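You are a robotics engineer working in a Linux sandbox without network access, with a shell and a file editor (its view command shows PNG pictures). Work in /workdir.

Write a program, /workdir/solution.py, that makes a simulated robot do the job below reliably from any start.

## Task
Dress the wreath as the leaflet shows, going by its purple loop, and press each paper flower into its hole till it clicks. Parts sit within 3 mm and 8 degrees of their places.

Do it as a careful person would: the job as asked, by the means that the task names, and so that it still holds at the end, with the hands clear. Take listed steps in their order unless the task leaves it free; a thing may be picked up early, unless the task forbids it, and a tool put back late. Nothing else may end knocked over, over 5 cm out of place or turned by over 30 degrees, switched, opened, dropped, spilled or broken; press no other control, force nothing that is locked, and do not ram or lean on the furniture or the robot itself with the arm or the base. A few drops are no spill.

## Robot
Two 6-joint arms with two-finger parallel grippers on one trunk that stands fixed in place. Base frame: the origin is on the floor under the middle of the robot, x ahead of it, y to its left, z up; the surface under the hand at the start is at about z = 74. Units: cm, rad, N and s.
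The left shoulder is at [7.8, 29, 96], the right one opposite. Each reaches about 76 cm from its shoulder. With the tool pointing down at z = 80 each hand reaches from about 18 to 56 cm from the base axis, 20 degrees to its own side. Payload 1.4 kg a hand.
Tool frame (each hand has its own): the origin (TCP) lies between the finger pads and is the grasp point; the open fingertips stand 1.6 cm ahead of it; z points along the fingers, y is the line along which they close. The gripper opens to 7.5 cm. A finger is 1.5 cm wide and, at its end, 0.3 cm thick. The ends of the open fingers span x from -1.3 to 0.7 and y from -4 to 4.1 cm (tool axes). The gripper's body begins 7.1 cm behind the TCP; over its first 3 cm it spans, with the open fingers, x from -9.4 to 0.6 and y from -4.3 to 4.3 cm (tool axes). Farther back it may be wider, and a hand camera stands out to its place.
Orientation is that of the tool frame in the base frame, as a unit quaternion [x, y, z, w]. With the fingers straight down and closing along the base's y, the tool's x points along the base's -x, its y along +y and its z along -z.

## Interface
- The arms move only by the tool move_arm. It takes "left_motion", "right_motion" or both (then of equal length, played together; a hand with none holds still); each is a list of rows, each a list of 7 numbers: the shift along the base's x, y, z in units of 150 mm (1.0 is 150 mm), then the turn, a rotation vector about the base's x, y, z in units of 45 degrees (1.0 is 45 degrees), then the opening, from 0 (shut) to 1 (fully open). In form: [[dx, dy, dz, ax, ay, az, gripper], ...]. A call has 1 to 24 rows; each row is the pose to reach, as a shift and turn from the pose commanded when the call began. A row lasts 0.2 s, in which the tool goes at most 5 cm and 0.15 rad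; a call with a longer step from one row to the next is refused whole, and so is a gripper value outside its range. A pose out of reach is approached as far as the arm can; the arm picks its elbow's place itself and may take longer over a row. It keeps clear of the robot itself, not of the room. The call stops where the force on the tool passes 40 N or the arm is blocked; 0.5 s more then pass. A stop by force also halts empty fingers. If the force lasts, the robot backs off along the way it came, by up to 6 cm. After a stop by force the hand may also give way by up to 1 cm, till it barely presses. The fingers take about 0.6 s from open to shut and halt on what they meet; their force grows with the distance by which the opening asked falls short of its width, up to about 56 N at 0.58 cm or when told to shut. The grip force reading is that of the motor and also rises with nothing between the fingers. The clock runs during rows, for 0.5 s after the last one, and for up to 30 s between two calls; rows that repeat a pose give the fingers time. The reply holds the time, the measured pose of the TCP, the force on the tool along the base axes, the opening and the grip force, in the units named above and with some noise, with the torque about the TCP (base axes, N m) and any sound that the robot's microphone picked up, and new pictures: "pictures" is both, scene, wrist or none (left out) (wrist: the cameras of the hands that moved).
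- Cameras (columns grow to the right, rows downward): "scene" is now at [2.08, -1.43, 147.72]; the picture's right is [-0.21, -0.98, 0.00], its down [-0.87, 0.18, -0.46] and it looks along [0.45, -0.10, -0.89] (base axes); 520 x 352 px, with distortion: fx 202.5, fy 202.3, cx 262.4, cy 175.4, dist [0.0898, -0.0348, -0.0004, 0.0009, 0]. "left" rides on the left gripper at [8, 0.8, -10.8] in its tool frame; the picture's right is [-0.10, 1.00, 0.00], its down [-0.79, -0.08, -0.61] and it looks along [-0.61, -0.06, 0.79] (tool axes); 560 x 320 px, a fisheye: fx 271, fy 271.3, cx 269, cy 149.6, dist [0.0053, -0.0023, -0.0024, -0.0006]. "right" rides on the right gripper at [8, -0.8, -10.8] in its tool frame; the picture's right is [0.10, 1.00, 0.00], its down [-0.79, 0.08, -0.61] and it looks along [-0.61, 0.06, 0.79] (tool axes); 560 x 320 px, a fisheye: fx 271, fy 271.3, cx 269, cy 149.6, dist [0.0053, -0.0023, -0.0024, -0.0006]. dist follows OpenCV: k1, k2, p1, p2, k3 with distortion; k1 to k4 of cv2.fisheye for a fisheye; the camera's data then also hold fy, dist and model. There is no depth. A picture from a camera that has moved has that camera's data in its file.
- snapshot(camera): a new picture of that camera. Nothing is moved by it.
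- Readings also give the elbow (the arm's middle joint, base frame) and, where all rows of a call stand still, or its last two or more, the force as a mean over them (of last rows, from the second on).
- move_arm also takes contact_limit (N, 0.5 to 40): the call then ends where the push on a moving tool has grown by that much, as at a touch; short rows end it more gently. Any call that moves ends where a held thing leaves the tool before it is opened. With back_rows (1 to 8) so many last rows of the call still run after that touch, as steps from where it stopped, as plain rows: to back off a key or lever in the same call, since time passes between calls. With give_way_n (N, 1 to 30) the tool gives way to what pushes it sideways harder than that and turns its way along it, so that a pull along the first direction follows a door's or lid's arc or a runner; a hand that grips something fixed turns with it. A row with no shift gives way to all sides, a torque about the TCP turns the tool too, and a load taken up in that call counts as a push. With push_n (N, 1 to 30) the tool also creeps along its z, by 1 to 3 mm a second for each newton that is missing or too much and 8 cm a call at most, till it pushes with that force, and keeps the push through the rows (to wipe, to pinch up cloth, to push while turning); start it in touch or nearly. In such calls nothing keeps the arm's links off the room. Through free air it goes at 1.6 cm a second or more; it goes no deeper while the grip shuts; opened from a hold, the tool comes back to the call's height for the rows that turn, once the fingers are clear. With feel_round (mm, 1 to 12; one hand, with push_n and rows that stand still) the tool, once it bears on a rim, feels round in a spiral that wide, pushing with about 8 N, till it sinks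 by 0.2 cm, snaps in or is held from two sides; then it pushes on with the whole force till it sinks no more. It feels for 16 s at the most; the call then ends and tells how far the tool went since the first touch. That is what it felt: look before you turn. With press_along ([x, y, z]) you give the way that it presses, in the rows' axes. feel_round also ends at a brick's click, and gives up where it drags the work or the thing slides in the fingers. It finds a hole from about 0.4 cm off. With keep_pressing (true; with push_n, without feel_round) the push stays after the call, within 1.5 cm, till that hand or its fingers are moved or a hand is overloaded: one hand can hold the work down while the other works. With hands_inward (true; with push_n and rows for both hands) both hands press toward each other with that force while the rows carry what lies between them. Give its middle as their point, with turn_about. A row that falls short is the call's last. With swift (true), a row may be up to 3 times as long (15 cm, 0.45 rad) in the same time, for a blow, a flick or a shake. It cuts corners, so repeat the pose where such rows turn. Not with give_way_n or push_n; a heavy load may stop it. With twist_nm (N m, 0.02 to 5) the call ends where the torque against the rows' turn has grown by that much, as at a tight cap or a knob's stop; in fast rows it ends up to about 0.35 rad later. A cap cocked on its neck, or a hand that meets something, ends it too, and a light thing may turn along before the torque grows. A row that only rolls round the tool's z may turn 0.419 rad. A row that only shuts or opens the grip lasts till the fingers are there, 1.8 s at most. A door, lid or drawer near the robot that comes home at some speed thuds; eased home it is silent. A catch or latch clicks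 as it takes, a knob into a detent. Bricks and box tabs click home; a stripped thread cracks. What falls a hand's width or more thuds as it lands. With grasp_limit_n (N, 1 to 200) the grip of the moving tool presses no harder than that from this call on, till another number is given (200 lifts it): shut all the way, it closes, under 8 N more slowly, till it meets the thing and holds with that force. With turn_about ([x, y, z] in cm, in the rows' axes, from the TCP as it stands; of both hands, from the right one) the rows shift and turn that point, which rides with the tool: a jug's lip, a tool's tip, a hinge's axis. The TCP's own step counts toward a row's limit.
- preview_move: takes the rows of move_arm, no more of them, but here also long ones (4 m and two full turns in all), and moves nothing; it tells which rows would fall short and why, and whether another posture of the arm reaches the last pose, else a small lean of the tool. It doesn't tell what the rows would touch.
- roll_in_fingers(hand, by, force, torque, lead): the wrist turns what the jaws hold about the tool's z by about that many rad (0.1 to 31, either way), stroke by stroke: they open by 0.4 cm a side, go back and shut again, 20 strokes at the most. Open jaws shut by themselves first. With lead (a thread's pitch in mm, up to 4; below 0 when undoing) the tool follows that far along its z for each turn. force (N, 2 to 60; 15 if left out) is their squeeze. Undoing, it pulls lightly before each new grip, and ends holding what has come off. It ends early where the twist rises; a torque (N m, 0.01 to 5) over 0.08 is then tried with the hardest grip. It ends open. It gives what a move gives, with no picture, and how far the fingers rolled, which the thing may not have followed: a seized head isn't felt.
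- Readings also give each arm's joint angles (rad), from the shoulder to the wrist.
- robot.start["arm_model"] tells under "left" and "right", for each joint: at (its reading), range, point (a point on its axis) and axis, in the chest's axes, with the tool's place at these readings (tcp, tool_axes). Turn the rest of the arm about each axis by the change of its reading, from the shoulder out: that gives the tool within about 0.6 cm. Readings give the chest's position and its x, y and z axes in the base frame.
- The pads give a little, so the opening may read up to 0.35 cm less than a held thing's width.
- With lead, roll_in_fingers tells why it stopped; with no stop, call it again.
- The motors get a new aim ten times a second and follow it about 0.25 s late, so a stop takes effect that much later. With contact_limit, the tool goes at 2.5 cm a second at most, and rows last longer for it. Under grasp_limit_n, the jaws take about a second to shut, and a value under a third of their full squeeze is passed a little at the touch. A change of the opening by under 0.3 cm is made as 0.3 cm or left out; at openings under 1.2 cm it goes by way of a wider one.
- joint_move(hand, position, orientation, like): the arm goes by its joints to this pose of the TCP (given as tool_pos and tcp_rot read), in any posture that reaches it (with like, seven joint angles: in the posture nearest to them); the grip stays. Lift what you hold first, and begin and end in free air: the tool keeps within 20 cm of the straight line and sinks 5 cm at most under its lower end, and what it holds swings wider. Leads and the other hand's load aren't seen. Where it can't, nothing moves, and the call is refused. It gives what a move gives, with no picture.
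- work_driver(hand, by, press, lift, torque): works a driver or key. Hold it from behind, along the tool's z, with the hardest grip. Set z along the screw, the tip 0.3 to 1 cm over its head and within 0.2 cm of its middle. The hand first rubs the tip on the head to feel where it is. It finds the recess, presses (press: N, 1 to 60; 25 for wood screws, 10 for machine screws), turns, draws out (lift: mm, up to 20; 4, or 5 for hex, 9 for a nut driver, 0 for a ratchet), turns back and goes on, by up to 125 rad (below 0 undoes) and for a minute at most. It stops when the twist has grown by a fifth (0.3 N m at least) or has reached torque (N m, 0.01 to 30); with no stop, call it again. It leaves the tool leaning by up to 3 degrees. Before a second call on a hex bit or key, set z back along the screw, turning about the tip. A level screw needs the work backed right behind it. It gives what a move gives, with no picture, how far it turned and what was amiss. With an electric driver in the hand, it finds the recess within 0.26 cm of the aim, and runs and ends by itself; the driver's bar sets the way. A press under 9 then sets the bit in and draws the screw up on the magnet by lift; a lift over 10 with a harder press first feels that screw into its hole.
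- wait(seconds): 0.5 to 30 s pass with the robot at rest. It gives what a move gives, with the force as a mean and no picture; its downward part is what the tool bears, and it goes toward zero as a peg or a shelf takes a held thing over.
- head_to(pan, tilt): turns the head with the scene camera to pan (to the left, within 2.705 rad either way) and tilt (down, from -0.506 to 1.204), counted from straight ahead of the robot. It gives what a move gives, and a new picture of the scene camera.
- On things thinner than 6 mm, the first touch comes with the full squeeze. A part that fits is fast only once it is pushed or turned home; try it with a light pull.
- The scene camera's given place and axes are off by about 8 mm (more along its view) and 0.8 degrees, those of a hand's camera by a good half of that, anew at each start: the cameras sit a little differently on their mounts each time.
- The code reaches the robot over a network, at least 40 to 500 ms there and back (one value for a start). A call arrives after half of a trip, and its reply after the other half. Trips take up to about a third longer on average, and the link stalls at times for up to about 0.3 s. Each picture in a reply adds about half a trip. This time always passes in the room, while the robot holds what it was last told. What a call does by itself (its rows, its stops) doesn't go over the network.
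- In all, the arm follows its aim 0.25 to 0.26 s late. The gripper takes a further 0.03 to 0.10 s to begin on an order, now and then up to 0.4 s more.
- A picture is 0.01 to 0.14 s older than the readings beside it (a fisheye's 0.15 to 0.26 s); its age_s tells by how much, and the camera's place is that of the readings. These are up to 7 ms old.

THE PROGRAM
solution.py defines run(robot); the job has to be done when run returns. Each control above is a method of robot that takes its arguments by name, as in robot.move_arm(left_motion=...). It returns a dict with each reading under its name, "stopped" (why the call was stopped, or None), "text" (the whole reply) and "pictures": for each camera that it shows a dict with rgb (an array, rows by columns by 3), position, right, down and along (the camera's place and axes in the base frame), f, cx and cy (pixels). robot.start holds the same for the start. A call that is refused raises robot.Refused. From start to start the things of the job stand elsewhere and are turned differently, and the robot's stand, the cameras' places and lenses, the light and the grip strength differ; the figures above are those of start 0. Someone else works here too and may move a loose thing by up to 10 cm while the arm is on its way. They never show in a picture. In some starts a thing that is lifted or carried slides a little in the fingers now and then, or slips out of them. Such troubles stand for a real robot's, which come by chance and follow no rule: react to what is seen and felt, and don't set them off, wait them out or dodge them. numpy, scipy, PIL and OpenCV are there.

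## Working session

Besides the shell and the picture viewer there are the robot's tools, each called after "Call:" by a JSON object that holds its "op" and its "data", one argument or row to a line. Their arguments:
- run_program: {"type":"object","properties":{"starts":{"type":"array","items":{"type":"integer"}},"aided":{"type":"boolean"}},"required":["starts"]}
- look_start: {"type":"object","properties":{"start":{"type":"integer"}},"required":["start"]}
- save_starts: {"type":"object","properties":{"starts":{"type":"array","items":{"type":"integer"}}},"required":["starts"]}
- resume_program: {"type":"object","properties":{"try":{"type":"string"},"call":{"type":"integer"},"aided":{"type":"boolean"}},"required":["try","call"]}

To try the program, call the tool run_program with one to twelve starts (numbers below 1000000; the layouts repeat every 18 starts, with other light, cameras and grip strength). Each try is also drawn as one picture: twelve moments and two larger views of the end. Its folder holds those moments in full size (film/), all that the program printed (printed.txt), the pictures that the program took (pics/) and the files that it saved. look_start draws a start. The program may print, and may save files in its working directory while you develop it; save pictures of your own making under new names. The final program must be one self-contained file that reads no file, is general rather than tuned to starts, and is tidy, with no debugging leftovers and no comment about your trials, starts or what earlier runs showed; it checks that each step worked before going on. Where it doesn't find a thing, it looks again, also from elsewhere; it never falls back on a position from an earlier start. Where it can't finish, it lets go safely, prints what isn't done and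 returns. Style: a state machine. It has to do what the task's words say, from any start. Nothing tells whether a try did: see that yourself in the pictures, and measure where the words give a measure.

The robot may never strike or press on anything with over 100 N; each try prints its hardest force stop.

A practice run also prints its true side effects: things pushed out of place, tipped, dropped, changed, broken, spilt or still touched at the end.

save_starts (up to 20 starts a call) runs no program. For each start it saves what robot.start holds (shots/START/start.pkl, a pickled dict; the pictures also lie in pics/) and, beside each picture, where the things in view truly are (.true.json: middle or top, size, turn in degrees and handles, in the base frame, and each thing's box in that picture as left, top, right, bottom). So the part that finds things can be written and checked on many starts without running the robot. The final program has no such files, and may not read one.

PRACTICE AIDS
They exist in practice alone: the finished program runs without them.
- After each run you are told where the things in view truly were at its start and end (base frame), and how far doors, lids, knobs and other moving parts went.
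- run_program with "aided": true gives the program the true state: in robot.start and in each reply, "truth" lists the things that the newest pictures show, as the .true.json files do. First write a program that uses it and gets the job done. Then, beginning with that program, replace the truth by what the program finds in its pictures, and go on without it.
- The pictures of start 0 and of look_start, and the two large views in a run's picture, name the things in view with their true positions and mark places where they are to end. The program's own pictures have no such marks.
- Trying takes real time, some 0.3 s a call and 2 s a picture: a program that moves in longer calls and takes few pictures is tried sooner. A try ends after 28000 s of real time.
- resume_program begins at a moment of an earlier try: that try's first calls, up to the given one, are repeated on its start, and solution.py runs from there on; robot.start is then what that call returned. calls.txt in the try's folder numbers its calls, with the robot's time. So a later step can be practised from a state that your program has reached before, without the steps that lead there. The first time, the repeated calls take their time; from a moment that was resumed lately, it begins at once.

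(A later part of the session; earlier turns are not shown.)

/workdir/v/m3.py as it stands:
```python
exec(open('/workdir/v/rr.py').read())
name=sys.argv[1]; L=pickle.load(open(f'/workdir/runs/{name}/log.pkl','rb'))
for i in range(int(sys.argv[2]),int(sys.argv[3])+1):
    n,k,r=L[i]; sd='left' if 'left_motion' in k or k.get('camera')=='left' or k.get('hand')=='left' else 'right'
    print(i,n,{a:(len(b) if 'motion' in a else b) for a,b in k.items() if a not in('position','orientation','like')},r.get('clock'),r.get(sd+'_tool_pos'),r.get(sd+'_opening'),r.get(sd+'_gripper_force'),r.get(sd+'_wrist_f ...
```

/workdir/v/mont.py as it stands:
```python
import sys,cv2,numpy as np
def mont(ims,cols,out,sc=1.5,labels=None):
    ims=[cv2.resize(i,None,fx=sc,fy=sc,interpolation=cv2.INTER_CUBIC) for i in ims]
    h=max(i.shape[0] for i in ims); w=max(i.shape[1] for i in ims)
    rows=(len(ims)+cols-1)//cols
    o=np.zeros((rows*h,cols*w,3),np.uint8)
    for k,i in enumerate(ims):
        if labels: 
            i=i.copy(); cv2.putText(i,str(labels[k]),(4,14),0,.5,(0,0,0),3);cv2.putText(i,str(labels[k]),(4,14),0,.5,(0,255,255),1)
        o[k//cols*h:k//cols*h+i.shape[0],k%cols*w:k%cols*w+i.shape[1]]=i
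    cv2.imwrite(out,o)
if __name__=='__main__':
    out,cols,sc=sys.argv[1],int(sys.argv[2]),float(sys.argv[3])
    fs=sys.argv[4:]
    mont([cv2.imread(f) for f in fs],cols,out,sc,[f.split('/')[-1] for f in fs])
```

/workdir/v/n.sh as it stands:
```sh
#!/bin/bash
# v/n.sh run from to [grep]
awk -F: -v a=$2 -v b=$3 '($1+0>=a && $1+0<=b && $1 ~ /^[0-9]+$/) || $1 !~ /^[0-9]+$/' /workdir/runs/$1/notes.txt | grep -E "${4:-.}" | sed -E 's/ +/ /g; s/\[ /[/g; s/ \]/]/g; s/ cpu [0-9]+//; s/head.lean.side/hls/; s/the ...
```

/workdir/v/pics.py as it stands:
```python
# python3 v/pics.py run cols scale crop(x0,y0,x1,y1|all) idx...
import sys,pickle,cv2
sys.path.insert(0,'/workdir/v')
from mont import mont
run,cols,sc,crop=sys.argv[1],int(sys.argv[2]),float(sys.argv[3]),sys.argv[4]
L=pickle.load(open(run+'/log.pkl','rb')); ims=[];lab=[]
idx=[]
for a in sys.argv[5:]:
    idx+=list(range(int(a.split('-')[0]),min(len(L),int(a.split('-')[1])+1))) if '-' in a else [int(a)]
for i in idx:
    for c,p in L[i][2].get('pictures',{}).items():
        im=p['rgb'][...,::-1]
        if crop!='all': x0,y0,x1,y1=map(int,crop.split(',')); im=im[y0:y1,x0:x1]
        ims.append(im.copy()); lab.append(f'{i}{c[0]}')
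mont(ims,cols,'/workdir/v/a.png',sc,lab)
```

```bash
cd /workdir; W=200 v/n.sh 022_start50 70 83 | grep -v ' fit '; W=200 v/n.sh 022_start50 780 786| grep -v ' fit '; W=200 v/n.sh 022_start39 738 750 | grep -v ' fit '; python3 v/m3.py 022_start50 783 786; python3 v/pics.py runs/022_start50 2 1.3 all 79 783; grep -n "would meet" runs/022_start37/notes.txt | cut -c1-300; python3 v/m3.py 022_start37 81 85
```

```text
70: seated 0 missing 0 ring [40.52 -3.62 -0.01] boards [36.96 -31.87 -0.01 36.66 25.01 -0.04]
70: PLAN clock 142.9 right red [19.9 -35.2 75.2] t180 az-102 tries 1.25 hole 3
70: grasp left cost 20.97 hls [-105, 52, -8] [4.56 -0.04 1.29] slant -128 skew 8 gap -0.51 7
70: grasp right cost 15.72 hls [7, -32, 6] [7.49 -0.01 1.08] slant 148 skew -6 gap 0.04 10
70: INSPECT clock 142.9 right red [19.9 -35.2 75.2] t180 az-102 tries 1.25 hole 3
76: locate True 2 red [19.8 -35.3 75.2] t180 az51 tries 1.5 centre [19.8 -35.3 76.5] truth rose [20.4, -35.7, 76.3] t180
76: PLAN clock 160.7 right red [19.8 -35.3 75.2] t180 az51 tries 1.5 hole 3
76: grasp left cost 21.94 hls [-105, 51, -6] [4.41 -0.09 0.99] slant -129 skew 6 gap -0.54 7
76: grasp right cost 16.21 hls [3, -33, 10] [6.68 -0.19 1.2] slant 147 skew -10 gap 0.02 9
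76: TAKE clock 160.7 right red [19.8 -35.3 75.2] t180 az51 tries 1.5 hole 3
79: locate True 3 red [19.8 -35.3 75.2] t180 az82 tries 1.5 centre [19.8 -35.3 76.5] truth rose [20.4, -35.7, 76.3] t180
79: grasp right cost 15.69 hls [8, -33, 10] [7.5 -0.09 1.29] slant 147 skew -10 gap 0.13 9
81: !! move_arm stopped in row 11 (right hand): the force on the tool passed its limit at 40 N (the readings are from after the stop);  []
83: SURVEY clock 183.2 right red [19.8 -35.3 75.2] ? tries 2.5 hole 3
780: locate True 2 pink [31.3 -51.4 75.7] t180 az14 tries 0.25 centre [31.3 -51.4 76.7] truth peony [32.4, -51.5, 76.5] t180
780: PLAN clock 1794.3 right pink [31.3 -51.4 75.7] t180 az14 tries 0.25 hole 1
780: grasp left cost 79.2 hls [-89, 60, 19] [6.92 -0.09 0.7] slant -120 skew -19 gap -3.9 44
780: grasp right cost 10.63 hls [-164, -41, 0] [7.5 -0.03 0.61] slant 139 skew 0 gap 0.82 1
780: TAKE clock 1794.3 right pink [31.3 -51.4 75.7] t180 az14 tries 0.25 hole 1
783: locate True 3 pink [31.4 -51.6 75.7] t180 az-7 tries 0.25 centre [31.4 -51.6 76.7] truth peony [32.4, -51.5, 76.5] t180
783: grasp right cost 10.67 hls [-168, -40, 0] [7.5 0. 0.64] slant 140 skew 0 gap 0.81 1
785: !! move_arm stopped in row 12 (right hand): the force on the tool passed its limit at 40 N (the readings are from after the stop);  []
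738: seated 9 missing 0 ring [42.7 7.19 0.01] boards [41.22 -20.5 0.07 42.25 36.25 -0.]
738: INSPECT clock 1716.8 right red [23. -20. 76.8] ? tries 0 hole 14
744: locate True 2 red [23.8 -20.8 75.2] t180 az23 tries 0.25 centre [23.8 -20.8 76.4] truth rose [24.0, -20.7, 76.3] t180
744: PLAN clock 1733.3 right red [23.8 -20.8 75.2] t180 az23 tries 0.25 hole 14
744: grasp left cost 13.9 hls [-141, 48, 4] [6. 0.04 1.07] slant -132 skew -4 gap 0.02 7
744: grasp right cost 14.51 hls [85, 50, 4] [5.59 -0.46 0.94] slant -130 skew -4 gap 0.01 18
744: TAKE clock 1733.3 right red [23.8 -20.8 75.2] t180 az23 tries 0.25 hole 14
747: locate True 3 red [23.8 -20.7 74.9] t180 az-43 tries 0.25 centre [23.8 -20.7 76.2] truth rose [24.0, -20.7, 76.3] t180
747: grasp right cost 15.86 hls [84, 48, 2] [5.25 -0.3 1.16] slant -132 skew -2 gap -0.02 18
749: !! move_arm stopped in row 12 (right hand): the force on the tool passed its limit at 40 N (the readings are from after the stop);  []
783 snapshot {'camera': 'right'} None None None None None ['taken']
784 move_arm {'right_motion': 3} 1809.2 [29.42, -53.75, 83.14] 7.5 0.1 [-1.6, -5.7, -2.9] []
785 move_arm {'right_motion': 12} 1812.3 [31.34, -53.49, 77.61] 7.47 0.1 [-0.6, 0.1, 2.6] []
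786 joint_move {'hand': 'right'} 1813.3 [31.34, -53.49, 77.62] 7.47 0.2 [-0.8, 0.7, 2.4] []
24:83:    !! move_arm  ["left hand out of reach, approached as far as the arm can: row 9 (row 9: the arm would meet the robot's body; short by 0.5 cm and 0.0 rad)"]
81 snapshot {'camera': 'left'} None None None None None ['taken']
82 move_arm {'left_motion': 3} 179.9 [24.4, -20.47, 83.53] 6.98 0.0 [7.7, -13.3, -0.4] []
83 move_arm {'left_motion': 13} 182.6 [23.11, -21.49, 79.1] 6.98 0.0 [0.9, -1.5, 3.4] ["left hand out of reach, approached as far as the arm can: row 9 (row 9: the arm would meet the robot's body; short by 0.5 cm and 0.0 rad)"]
84 joint_move {'hand': 'left'} 183.6 [23.18, -21.52, 79.12] 6.98 0.0 [0.1, 0.7, 0.1] []
85 move_arm {'left_motion': 8} 186.0 [25.48, -20.9, 87.36] 6.98 0.1 [4.1, -9.0, 0.3] []
```

View /workdir/v/a.png

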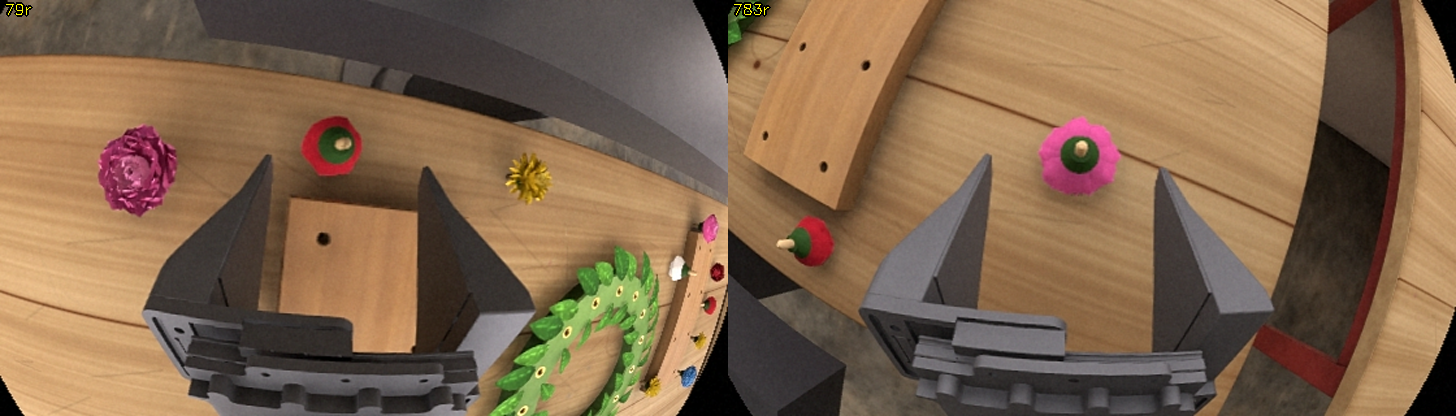

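```bash
cd /workdir; wc -l src/*.py; cat src/p1_geometry.py src/p2_camera.py src/p3_arm.py
```

```text
  202 src/p1_geometry.py
  125 src/p2_camera.py
  190 src/p3_arm.py
   91 src/p4_wreath.py
  144 src/p5_flowers.py
  171 src/p6_survey.py
  221 src/p7_world.py
  250 src/p8_plan.py
  447 src/p9_job.py
 1841 total
import copy
import functools
import itertools
import re
from collections import namedtuple
from dataclasses import dataclass

import numpy as np
import cv2
from scipy.optimize import least_squares
from scipy.spatial.transform import Rotation

SIDES = ("left", "right")
UP = np.array([0.0, 0.0, 1.0])
RANDOM = np.random.default_rng(0)

# Sizes of the work, in cm.
TABLE_Z = 74.0
PLATE_BOTTOM, PLATE_TOP = 79.4, 87.3
RING_TOP = TABLE_Z + 1.9
RING_RADIUS = 10.8
HOLES = 15
EYELET_WIDTH = 1.3
PEG = 1.4
BOARD_TOP = TABLE_Z + 2.2
BOARD_HALF = np.array([13.5, 6.0])
BOARD_PITCH = 7.5

# Profiles are rows of height over the peg's tip and radius.
PEG_PROFILE = np.array([[0, 0.12], [0.15, 0.21], [0.35, 0.27], [1.0, 0.27]])
COLLAR_PROFILE = np.array([[1.47, 0.59], [1.75, 0.6]])
CALYX_PROFILE = np.array([[PEG, 0.45], [2.4, 0.93]])

# A kind of flower: its bloom as seen, the height and width of the bloom's widest ring, its whole height,
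# and the tilts at which it lies on its peg and on its side.
Kind = namedtuple("Kind", "bloom waist width height lying sideways")
ROSE = Kind(np.array([[2.24, 0.94], [3.33, 1.72], [3.92, 1.75], [4.53, 0.72]]), 3.6, 3.8, 4.7, 1.1, 1.76)
KINDS = {"red": ROSE, "white": ROSE,
         "pink": Kind(np.array([[2.53, 1.32], [3.03, 2.08], [3.88, 2.28], [4.9, 0.95]]), 3.5, 4.7, 5.0, 0.98, 1.9),
         "blue": Kind(np.array([[2.48, 1.49], [3.46, 2.17], [4.3, 2.04], [5.1, 1.03]]), 3.6, 4.5, 5.2, 0.98, 1.9),
         "yellow": Kind(np.array([[2.32, 1.57], [2.5, 1.72], [3.35, 1.46], [4.15, 0.76]]), 2.7, 3.8, 4.4, 0.91, 1.99)}

# Colours as their shares of red and blue, once the table's wood has been brought to WOOD.
WOOD = np.array([153.0, 125.0, 86.0])
TINTS = {"pink": (0.45, 0.33), "blue": (0.22, 0.45), "yellow": (0.50, 0.08), "red": (0.63, 0.20),
         "white": (0.335, 0.325), "purple": (0.33, 0.44), "green": (0.31, 0.21),
         "wood": (0.425, 0.235), "shade": (0.49, 0.18)}

FINGERTIPS = np.array([[0.3, -3.9, 1.65], [0.3, 3.9, 1.65]])  # in the tool frame, fully open


# ---------------------------------------------------------------- geometry

def rot(axis, angle):
    """Rotation matrices about a coordinate axis (0, 1 or 2)."""
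    angle = np.asarray(angle, float)
    i, j = (axis + 1) % 3, (axis + 2) % 3
    R = np.zeros(angle.shape + (3, 3))
    R[..., axis, axis] = 1
    R[..., i, i] = R[..., j, j] = np.cos(angle)
    R[..., j, i] = np.sin(angle)
    R[..., i, j] = -np.sin(angle)
    return R


def turn(vector):
    return Rotation.from_rotvec(vector).as_matrix()


def apply(R, v):
    return (R @ np.asarray(v, float)[..., None])[..., 0]


def norm(v):
    return np.linalg.norm(v, axis=-1)


def unit(v):
    return v / np.maximum(norm(v), 1e-9)[..., None]


def wrap(angle):
    return (angle + np.pi) % (2 * np.pi) - np.pi


def bearing(v):
    return np.arctan2(v[..., 1], v[..., 0])


def grid(*axes):
    return [a.ravel() for a in np.meshgrid(*axes, indexing="ij")]


def lifted(xy, z):
    return np.concatenate([xy, np.broadcast_to(np.asarray(z, float)[..., None], xy.shape[:-1] + (1,))], -1)


def placed(pose, xy):
    """Points of a flat thing, for poses given as x, y and yaw."""
    return pose[..., None, :2] + xy @ rot(2, -pose[..., 2])[..., :2, :2]


def circle(radii, count):
    radius, angle = grid(radii, np.arange(count) * 2 * np.pi / count)
    return np.c_[radius * np.cos(angle), radius * np.sin(angle)]


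def search(cost, low, high, count=1500):
    """The cheapest parameters between two bounds, and their cost. The cost takes a row for each candidate."""
    low, high = np.array(low, float), np.array(high, float)
    x = RANDOM.uniform(low, high, (count, len(low)))
    for spread, kept in ((0.08, 30), (0.04, 15), (0.015, 8), (0.005, 4), (0.002, 2)):
        best = x[np.argsort(cost(x))[:kept]]
        x = np.repeat(best, 40, 0)
        x = np.vstack([best, np.clip(x + spread * (high - low) * RANDOM.normal(size=x.shape), low, high)])
    costs = cost(x)
    return x[costs.argmin()], costs.min()


def stance(heading, lean):
    """Tool axes with a level closing line. The fingers lean toward the heading; the camera trails."""
    return rot(2, heading) @ rot(1, np.pi - np.asarray(lean))


def hand_parts(opening):
    """Corners of the two fingers and of the palm, in the tool frame."""
    finger = np.array([[0.8, 0, 1.7], [0.8, 0.3, 1.7], [-0.5, 0, 1.7], [-0.5, 0.3, 1.7], [0.8, 1.7, -4], [0.8, 1.9, -7],
                       [0.8, 0, -7], [-7, 0, -5.5], [-7, 1.7, -5.5]]) + [0, opening / 2, 0]
    return [finger, finger * [1, -1, 1], np.stack(grid([-9.4, 0.8], [-5.5, 0, 5.5], [-11, -6.1]), -1)]


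class Chain:
    """Closed-form kinematics of one arm, for arrays of poses.

    The six angles are: heading, shoulder, elbow and wrist pitch, wrist swing, roll."""

    USED = [0, 1, 3, 4, 5, 6]

    def __init__(self, start, side):
        model = start["arm_model"][side]
        chest, axes = np.array(start["chest position"]), np.array(start["chest axes"]).T
        point = np.array(model["point"])[self.USED] @ axes.T + chest
        axis = np.array(model["axis"])[self.USED] @ axes.T
        R = Rotation.from_matrix(axes @ np.array(model["tool_axes"]).T).as_matrix()
        wrist = point[5] + axis[5] * ((point[4] - point[5]) @ axis[5])
        self.base = np.r_[point[0, :2], point[1, 2]]
        self.offset = norm(point[1] - self.base)
        self.tool = R.T @ (axes @ np.array(model["tcp"]) + chest - wrist)
        heading = bearing(wrist - self.base)
        plane = rot(2, heading)
        links = np.diff(np.vstack([point[1:4], wrist]), axis=0) @ plane
        self.lengths = np.hypot(links[:, 0], links[:, 2])
        upper, fore, _ = np.arctan2(links[:, 0], links[:, 2])
        pitch, swing, roll = self._wrist_angles(plane.T @ R)
        at = np.array([heading, upper, fore - upper, pitch - fore, swing, roll])
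        own_axes = np.array([UP] + [plane[:, 1]] * 3 + [(plane @ rot(1, pitch))[:, 0], R[:, 2]])
        self.sign = np.sign((own_axes * axis).sum(1))
        self.zero = at - self.sign * np.array(model["at"])[self.USED]
        self.limits = np.sort(np.array(model["range"])[self.USED] * self.sign[:, None] + self.zero[:, None])
        self.limits[2, 0] = 0.15  # a straight elbow is singular

    @staticmethod
    def _wrist_angles(M):
        return (np.arctan2(M[..., 0, 2], M[..., 2, 2]) % (2 * np.pi),
                -np.arcsin(np.clip(M[..., 1, 2], -1, 1)), np.arctan2(M[..., 1, 0], M[..., 1, 1]))

    def angles(self, readings):
        return np.array(readings)[self.USED] * self.sign + self.zero

    def joints(self, a):
        """Places of the elbow, the wrist's pitch joint and the wrist's centre."""
        pitch = np.cumsum(a[..., 1:4], -1)
        r = self.offset + np.cumsum(self.lengths * np.sin(pitch), -1)
        z = np.cumsum(self.lengths * np.cos(pitch), -1)
        return self.base + np.stack([r * np.cos(a[..., :1]), r * np.sin(a[..., :1]), z], -1)

    def forward(self, a):
        R = rot(2, a[..., 0]) @ rot(1, a[..., 1:4].sum(-1)) @ rot(0, a[..., 4]) @ rot(2, a[..., 5])
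        return self.joints(a)[..., 2, :] + R @ self.tool, R

    def inverse(self, p, R):
        w = p - R @ self.tool - self.base
        heading = bearing(w)
        pitch, swing, roll = self._wrist_angles(rot(2, -heading) @ R)
        l1, l2, l3 = self.lengths
        r = norm(w[..., :2]) - self.offset - l3 * np.sin(pitch)
        z = w[..., 2] - l3 * np.cos(pitch)
        elbow = np.arccos(np.clip((r * r + z * z - l1 * l1 - l2 * l2) / (2 * l1 * l2), -1, 1))
        upper = np.arctan2(r, z) - np.arctan2(l2 * np.sin(elbow), l1 + l2 * np.cos(elbow))
        return np.stack([heading, upper, elbow, pitch - upper - elbow, swing, roll], -1)

    def room(self, a):
        """Angle left to the nearest joint limit; negative out of reach."""
        return np.minimum(a - self.limits[:, 0], self.limits[:, 1] - a).min(-1)

    def load(self, a):
        """Rough gravity torques (N m) on the joints."""
        s = np.sin(np.cumsum(a[..., 1:4], -1))
        wrist = 1.1 * s[..., 2] + 0.5 * s[..., 2] * np.cos(a[..., 4])
        elbow = wrist + 4.8 * s[..., 1]
        none = np.zeros_like(wrist)
        return np.stack([none, elbow + 8.1 * s[..., 0], elbow, wrist, none, none], -1)


# ---------------------------------------------------------------- pictures

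def balance(rgb):
    """Scale the channels so that the table's wood has one colour in every picture."""
    sample = rgb[::3, ::3].reshape(-1, 3) + 0.5
    red, blue = sample[:, 0] / sample[:, 1], sample[:, 2] / sample[:, 1]
    wood = (red > 1.08) & (red < 1.6) & (blue > 0.48) & (blue < 0.8) & (sample[:, 1] > 40)
    if wood.sum() < 200:
        return rgb.astype(np.float32)
    seen = np.array([np.median(red[wood]), 1, np.median(blue[wood])]) * np.median(sample[wood, 1])
    return (rgb * WOOD / seen).astype(np.float32)


def tints(rgb):
    """How much each pixel belongs to each named colour."""
    rgb = cv2.GaussianBlur(rgb, (0, 0), 0.6)
    total = rgb.sum(-1) + 15
    chroma = (rgb[..., ::2] + 5) / total[..., None]
    off = chroma[..., None, :] - np.array(list(TINTS.values()), np.float32)
    far = (off * off).sum(-1) + off.sum(-1) ** 2
    share = np.exp((far.min(-1, keepdims=True) - far) / 0.004)
    shares = dict(zip(TINTS, np.moveaxis(share / share.sum(-1, keepdims=True), -1, 0)))
    dark = np.clip((290 - total) / 80, 0, 1)
    straw = np.clip((0.21 - chroma[..., 1]) / 0.025, 0, 1) * np.clip((0.46 - chroma[..., 0]) / 0.02, 0, 1) * (1 - dark)
    wood = shares["wood"] + shares.pop("shade")
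    shares.update(white=shares["white"] * np.clip((total - 130) / 120, 0, 1), calyx=shares["green"] * dark,
                  yellow=shares["yellow"] + straw * wood, wood=(1 - straw) * wood)
    return shares


def sample(image, pixels):
    flat = pixels.reshape(-1, pixels.shape[-2], 2).astype(np.float32)
    return cv2.remap(image, flat, None, cv2.INTER_LINEAR).reshape(pixels.shape[:-1] + image.shape[2:])


class View:
    """A picture with its lens and the best known pose of its camera."""

    def __init__(self, picture, arm=None):
        self.rgb = balance(picture["rgb"])
        self.focal = np.array([picture["f"], picture["fy"]])
        self.centre = np.array([picture["cx"], picture["cy"]])
        self.dist = np.array(picture["dist"])
        self.fisheye = picture["model"] == "fisheye"
        self.position = np.array(picture["position"], float)
        self.axes = np.array([picture["right"], picture["down"], picture["along"]], float).T
        self.arm = arm
        if arm:
            self.angles, self.heading, self.opening = arm.angles, arm.heading.copy(), arm.opening
            self.place()

    def place(self):
        self.position, self.axes = self.arm.camera(self.angles, self.heading)

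    def tints(self):
        return tints(self.rgb)

    def clear(self):
        """1 where the picture shows the room, 0 where the camera's own hand may be."""
        mask = np.ones(self.rgb.shape[:2], np.float32)
        if self.arm:
            place, axes = self.arm.camera_mount()
            for part in hand_parts(self.opening):
                hull = cv2.convexHull(self.pixels((part - place) @ axes).astype(np.int32))
                cv2.fillConvexPoly(mask, hull, 0)
        return cv2.erode(mask, np.ones((7, 7)))

    def _distort(self, xy):
        r2, k = (xy * xy).sum(-1, keepdims=True), self.dist
        if self.fisheye:
            return xy * (1 + r2 * (k[0] + r2 * (k[1] + r2 * (k[2] + r2 * k[3]))))
        return xy * (1 + r2 * (k[0] + r2 * k[1])) + 2 * xy * (xy @ k[[3, 2]])[..., None] + r2 * k[[3, 2]]

    def pixels(self, v):
        """Pixels of points given in the camera's axes."""
        if self.fisheye:
            r = np.maximum(norm(v[..., :2]), 1e-9)
            xy = v[..., :2] * (np.minimum(np.arctan2(r, v[..., 2]), 1.6) / r)[..., None]
        else:
            xy = np.clip(v[..., :2] / np.maximum(v[..., 2:], 1e-3), -1.5, 1.5)
        return self._distort(xy) * self.focal + self.centre

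    def project(self, points):
        return self.pixels((points - self.position) @ self.axes)

    def rays(self, pixels):
        """Unit rays through pixels, in the base frame."""
        seen = (np.asarray(pixels, float) - self.centre) / self.focal
        xy = seen.copy()
        for _ in range(8):
            xy += seen - self._distort(xy)
        r = norm(xy)[..., None]
        v = np.concatenate([xy * np.sinc(r / np.pi), np.cos(r)] if self.fisheye else [xy, np.ones_like(r)], -1)
        return unit(v) @ self.axes.T

    def on_level(self, pixels, z):
        d = self.rays(pixels)
        return self.position + d * (z - self.position[2]) / np.minimum(d[..., 2:], -0.02)

    def inside(self, pixels, margin=0):
        size = np.array(self.rgb.shape[1::-1])
        return ((pixels >= margin) & (pixels < size - 1 - margin)).all(-1)


def find_eyelets(view):
    """Pixels of the round brass islands in the wreath's green."""
    zoom = 3
    r, g, b = cv2.split(cv2.resize(cv2.GaussianBlur(view.rgb, (0, 0), 0.5), None, fx=zoom, fy=zoom, interpolation=cv2.INTER_CUBIC))
    green = (g - r > 0.05 * (g + r + 10)) & (g > 1.15 * b)
    count, labels, stats, centres = cv2.connectedComponentsWithStats((~green).astype(np.uint8), connectivity=4)
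    found = []
    for i in range(1, count):
        x, y, w, h, area = stats[i]
        if not 60 < area < 9000 or min(w, h) < 5 or min(x, y) == 0 or x + w == r.shape[1] or y + h == r.shape[0]:
            continue
        spread = np.sqrt(np.linalg.eigvalsh(np.cov(np.nonzero(labels[y:y + h, x:x + w] == i))))
        pixel = (centres[i] - 1) / zoom
        width = 4 * spread[1] / zoom / view.focal[0] * norm(view.on_level(pixel, RING_TOP) - view.position)
        if area > 0.95 * 4 * np.pi * spread.prod() and 0.75 < width / EYELET_WIDTH < 1.35:
            found.append(pixel)
    return np.array(found).reshape(-1, 2)


# ---------------------------------------------------------------- arms

class Arm:
    """One arm: calibrated kinematics, and motions that allow for the joints' friction."""

    SAG = np.radians([0, 0.04, 0.25, 0.4, 0, 0])  # per N m
    PLAY = np.radians([0.12, 0.03, 0, 0, 0.1, 0.09])
    # Spread of what calibration finds: joint zeros, camera shift, camera turn, elbow sag, shift of the whole arm.
    SPREAD = np.r_[0.01, 0.007, 0.012, 0.05, 0.04, 0.04, [0.5] * 3, [0.01] * 3, 0.0012, [2.0] * 3]
    STIFFNESS = np.array([80, 80, 80, 10, 10, 10.0])  # N m per rad
    FULL_OPENING = 7.5

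    def __init__(self, link, side):
        self.link, self.side = link, side
        self.chain = Chain(link.state, side)
        self.sense = 1 if side == "left" else -1
        self.errors = np.zeros(len(self.SPREAD))
        self.heading = np.zeros(6)  # the way in which each joint last moved
        self.landing = np.array([0, 0, 0, 0.017, 0.013, 0])  # how far short of their command the wrist joints stop
        self.failures = []  # angles at which something went wrong
        self.angles = self.command = self.chain.angles(self.reading("joint angles"))
        self.grip = min(1.0, self.opening / self.FULL_OPENING)
        p, R = self.chain.forward(self.angles)
        view = View(link.state["pictures"][side])
        self.mount = R.T @ (view.position - p), Rotation.from_matrix(R.T @ view.axes).as_matrix()

    def reading(self, name):
        return self.link.state[f"{self.side}_{name}"]

    @property
    def opening(self):
        return self.reading("opening")

    def update(self):
        angles = self.chain.angles(self.reading("joint angles"))
        self.heading += np.clip((angles - self.angles) / 0.003, -2, 2) * (np.abs(angles - self.angles) > 0.0015)
        self.heading, self.angles = np.clip(self.heading, -1, 1), angles

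    # True poses from read angles, and back.

    def _deviation(self, a, heading, errors):
        sag = self.SAG + np.array([0, 0, errors[12], 0, 0, 0])
        return errors[:6] + sag * (self.chain.load(a) - [0, 8, 5, 0, 0, 0]) - self.PLAY * heading

    def pose(self, a=None, heading=0.0, errors=None):
        if a is None:
            a, heading = self.angles, self.heading
        errors = self.errors if errors is None else errors
        p, R = self.chain.forward(a + self._deviation(a, heading, errors))
        return p + errors[13:], R

    def solve(self, p, R):
        a = self.chain.inverse(p - self.errors[13:], R)
        return a - self._deviation(a, 0.0, self.errors)

    def camera_mount(self, errors=None):
        errors = self.errors if errors is None else errors
        return self.mount[0] + errors[6:9], turn(errors[9:12]) @ self.mount[1]

    def camera(self, a, heading=0.0, errors=None):
        p, R = self.pose(a, heading, errors)
        place, axes = self.camera_mount(errors)
        return p + R @ place, R @ axes

    # Motions.

    def _lead(self, a, way):
        """How far the command has to be ahead of joints that move this way."""
        load = self.chain.load(a)[1]
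        friction = np.array([0.006, 0.005 + 0.0022 * abs(load), 0.017, 0.015, 0.014, 0.012])
        return friction * way - [0, 0.0007 * load - 0.003, 0.004, 0, 0, 0]

    def send(self, commands, rest=0, **options):
        """Play commanded joint angles as rows. False where the robot cut the motion short."""
        rows = [self.command]
        for a in commands:
            a = np.clip(a, self.chain.limits[:, 0] + 0.01, self.chain.limits[:, 1] - 0.01)
            p, R = self.chain.forward(np.linspace(rows[-1], a, 9))
            size = max(norm(np.diff(p, axis=0)).max() / 4.6,
                       Rotation.from_matrix(R[1:] @ R[:-1].transpose(0, 2, 1)).magnitude().max() / 0.14)
            rows.extend(np.linspace(rows[-1], a, max(1, int(np.ceil(8 * size))) + 1)[1:])
        rows = np.array(rows[1:] + rows[-1:] * rest)
        for part in np.array_split(rows, -(-len(rows) // 24)):
            p0, R0 = self.chain.forward(self.command)
            p, R = self.chain.forward(part)
            motion = np.c_[(p - p0) / 15, Rotation.from_matrix(R @ R0.T).as_rotvec() / (np.pi / 4),
                           np.full(len(p), self.grip)]
            reply = self.link.call("move_arm", **{f"{self.side}_motion": motion.tolist()}, **options)
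            self.command = part[-1]
            if reply["stopped"] or "out of reach" in reply["text"]:
                self.resume()
                return False
        return True

    def resume(self):
        """Give the robot an absolute pose, so that the commanded one is known again."""
        p, R = self.chain.forward(self.angles)
        self.command = self.angles
        self.link.call("joint_move", hand=self.side, position=p.tolist(),
                       orientation=Rotation.from_matrix(R).as_quat().tolist(), like=self.reading("joint angles"))

    def follow(self, path, rest=0, **options):
        """Lead the joints through these angles, one row each."""
        path = np.vstack([self.angles, path])
        way, commands = np.zeros(6), []
        for i in range(1, len(path)):
            ahead = path[min(i + 2, len(path) - 1)] - path[max(0, min(i - 1, len(path) - 4))]
            way = np.where(np.abs(ahead) > 0.001, np.sign(ahead), way)
            if i == 1:
                commands.append(path[0] + self._lead(path[0], way))
            commands.append(path[i] + self._lead(path[i], way))
        return self.send(commands, rest, **options)

    def go(self, a, via=(), rest=0):
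        """Through joint space, at full speed but for the last bit."""
        last = a - (via[-1] if len(via) else self.angles)
        return self.follow([*via, a - last * min(0.3, 0.03 / max(np.abs(last).max(), 1e-6)), a], rest)

    def line(self, p, R=None, step=1.0, rest=0, **options):
        """Move the tool along a straight line, by this much a row."""
        p0, R0 = self.pose(self.angles)
        R = R0 if R is None else R
        swing = Rotation.from_matrix(R @ R0.T).as_rotvec()
        t = np.linspace(0, 1, 2 + int(max(norm(p - p0), 20 * norm(swing)) / step))[1:, None]
        path = self.solve(p0 + t * (p - p0), turn(t * swing) @ R0)
        return self.chain.room(path).min() > -0.05 and self.follow(path, rest, **options)

    def jacobian(self, point, a=None):
        """How a point of the tool moves with each joint, in cm per rad."""
        a = self.angles if a is None else a
        p, R = self.pose(a[..., None, :] + 1e-4 * np.eye(7, 6))
        moved = p + R @ point
        return np.swapaxes(moved[..., :6, :] - moved[..., 6:, :], -1, -2) / 1e-4

    def land(self, change, tolerance, tries=7):
        """Turn the two wrist joints exactly. They stick, so each try backs off and comes in anew."""
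        goal = self.angles + change - self.PLAY * (self.heading - 1)
        bias = self.landing
        for _ in range(tries):
            off = np.abs(goal - self.angles) > tolerance
            off[[0, 1, 2, 5]] = False
            if not off.any():
                break
            rest = self.angles + self._lead(self.angles, 0)
            aim = np.where(off, goal + bias, rest)
            self.send([aim - 0.05 * off, aim - 0.05 * off, aim - 0.02 * off, aim - 0.008 * off, aim], rest=1)
            bias += 0.4 * off * np.clip(goal - self.angles, -0.008, 0.008)
        return goal - self.angles

    def dip(self, angle, rest=0):
        """Turn the shoulder alone."""
        way = np.sign(angle) * np.eye(6)[1]
        return self.send(self.angles + self._lead(self.angles, way) + np.outer(np.linspace(0, abs(angle), 5), way), rest)

    def pressing(self, a, point, force):
        """The command at which a point of the tool, which cannot move, pushes down with this force."""
        return a - force * self.jacobian(point, a)[..., 2, :] / 100 / self.STIFFNESS

    def press(self, point, forces, rest=0):
        return self.send([self.pressing(self.angles, point, force) for force in forces], rest)

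    def set_grip(self, opening, rest=3, **options):
        self.grip = float(np.clip(opening / self.FULL_OPENING, 0, 1))
        return self.send([self.command], rest, **options)

    def look(self):
        return View(self.link.call("snapshot", camera=self.side)["pictures"][self.side], self)


class Link:
    """The robot's controls, with its latest readings and what it has heard."""

    def __init__(self, robot):
        self.robot, self.state = robot, robot.start
        self.clicks = 0
        self.arms = {side: Arm(self, side) for side in SIDES}

    def call(self, control, **arguments):
        try:
            reply = getattr(self.robot, control)(**arguments)
        except self.robot.Refused as refusal:
            return {"stopped": f"refused: {refusal}"}
        if "clock" in reply:
            self.state = reply
            self.clicks += bool(re.search(r"heard:.*(snap|click)", reply["text"]))
            for arm in self.arms.values():
                arm.update()
        return reply
```

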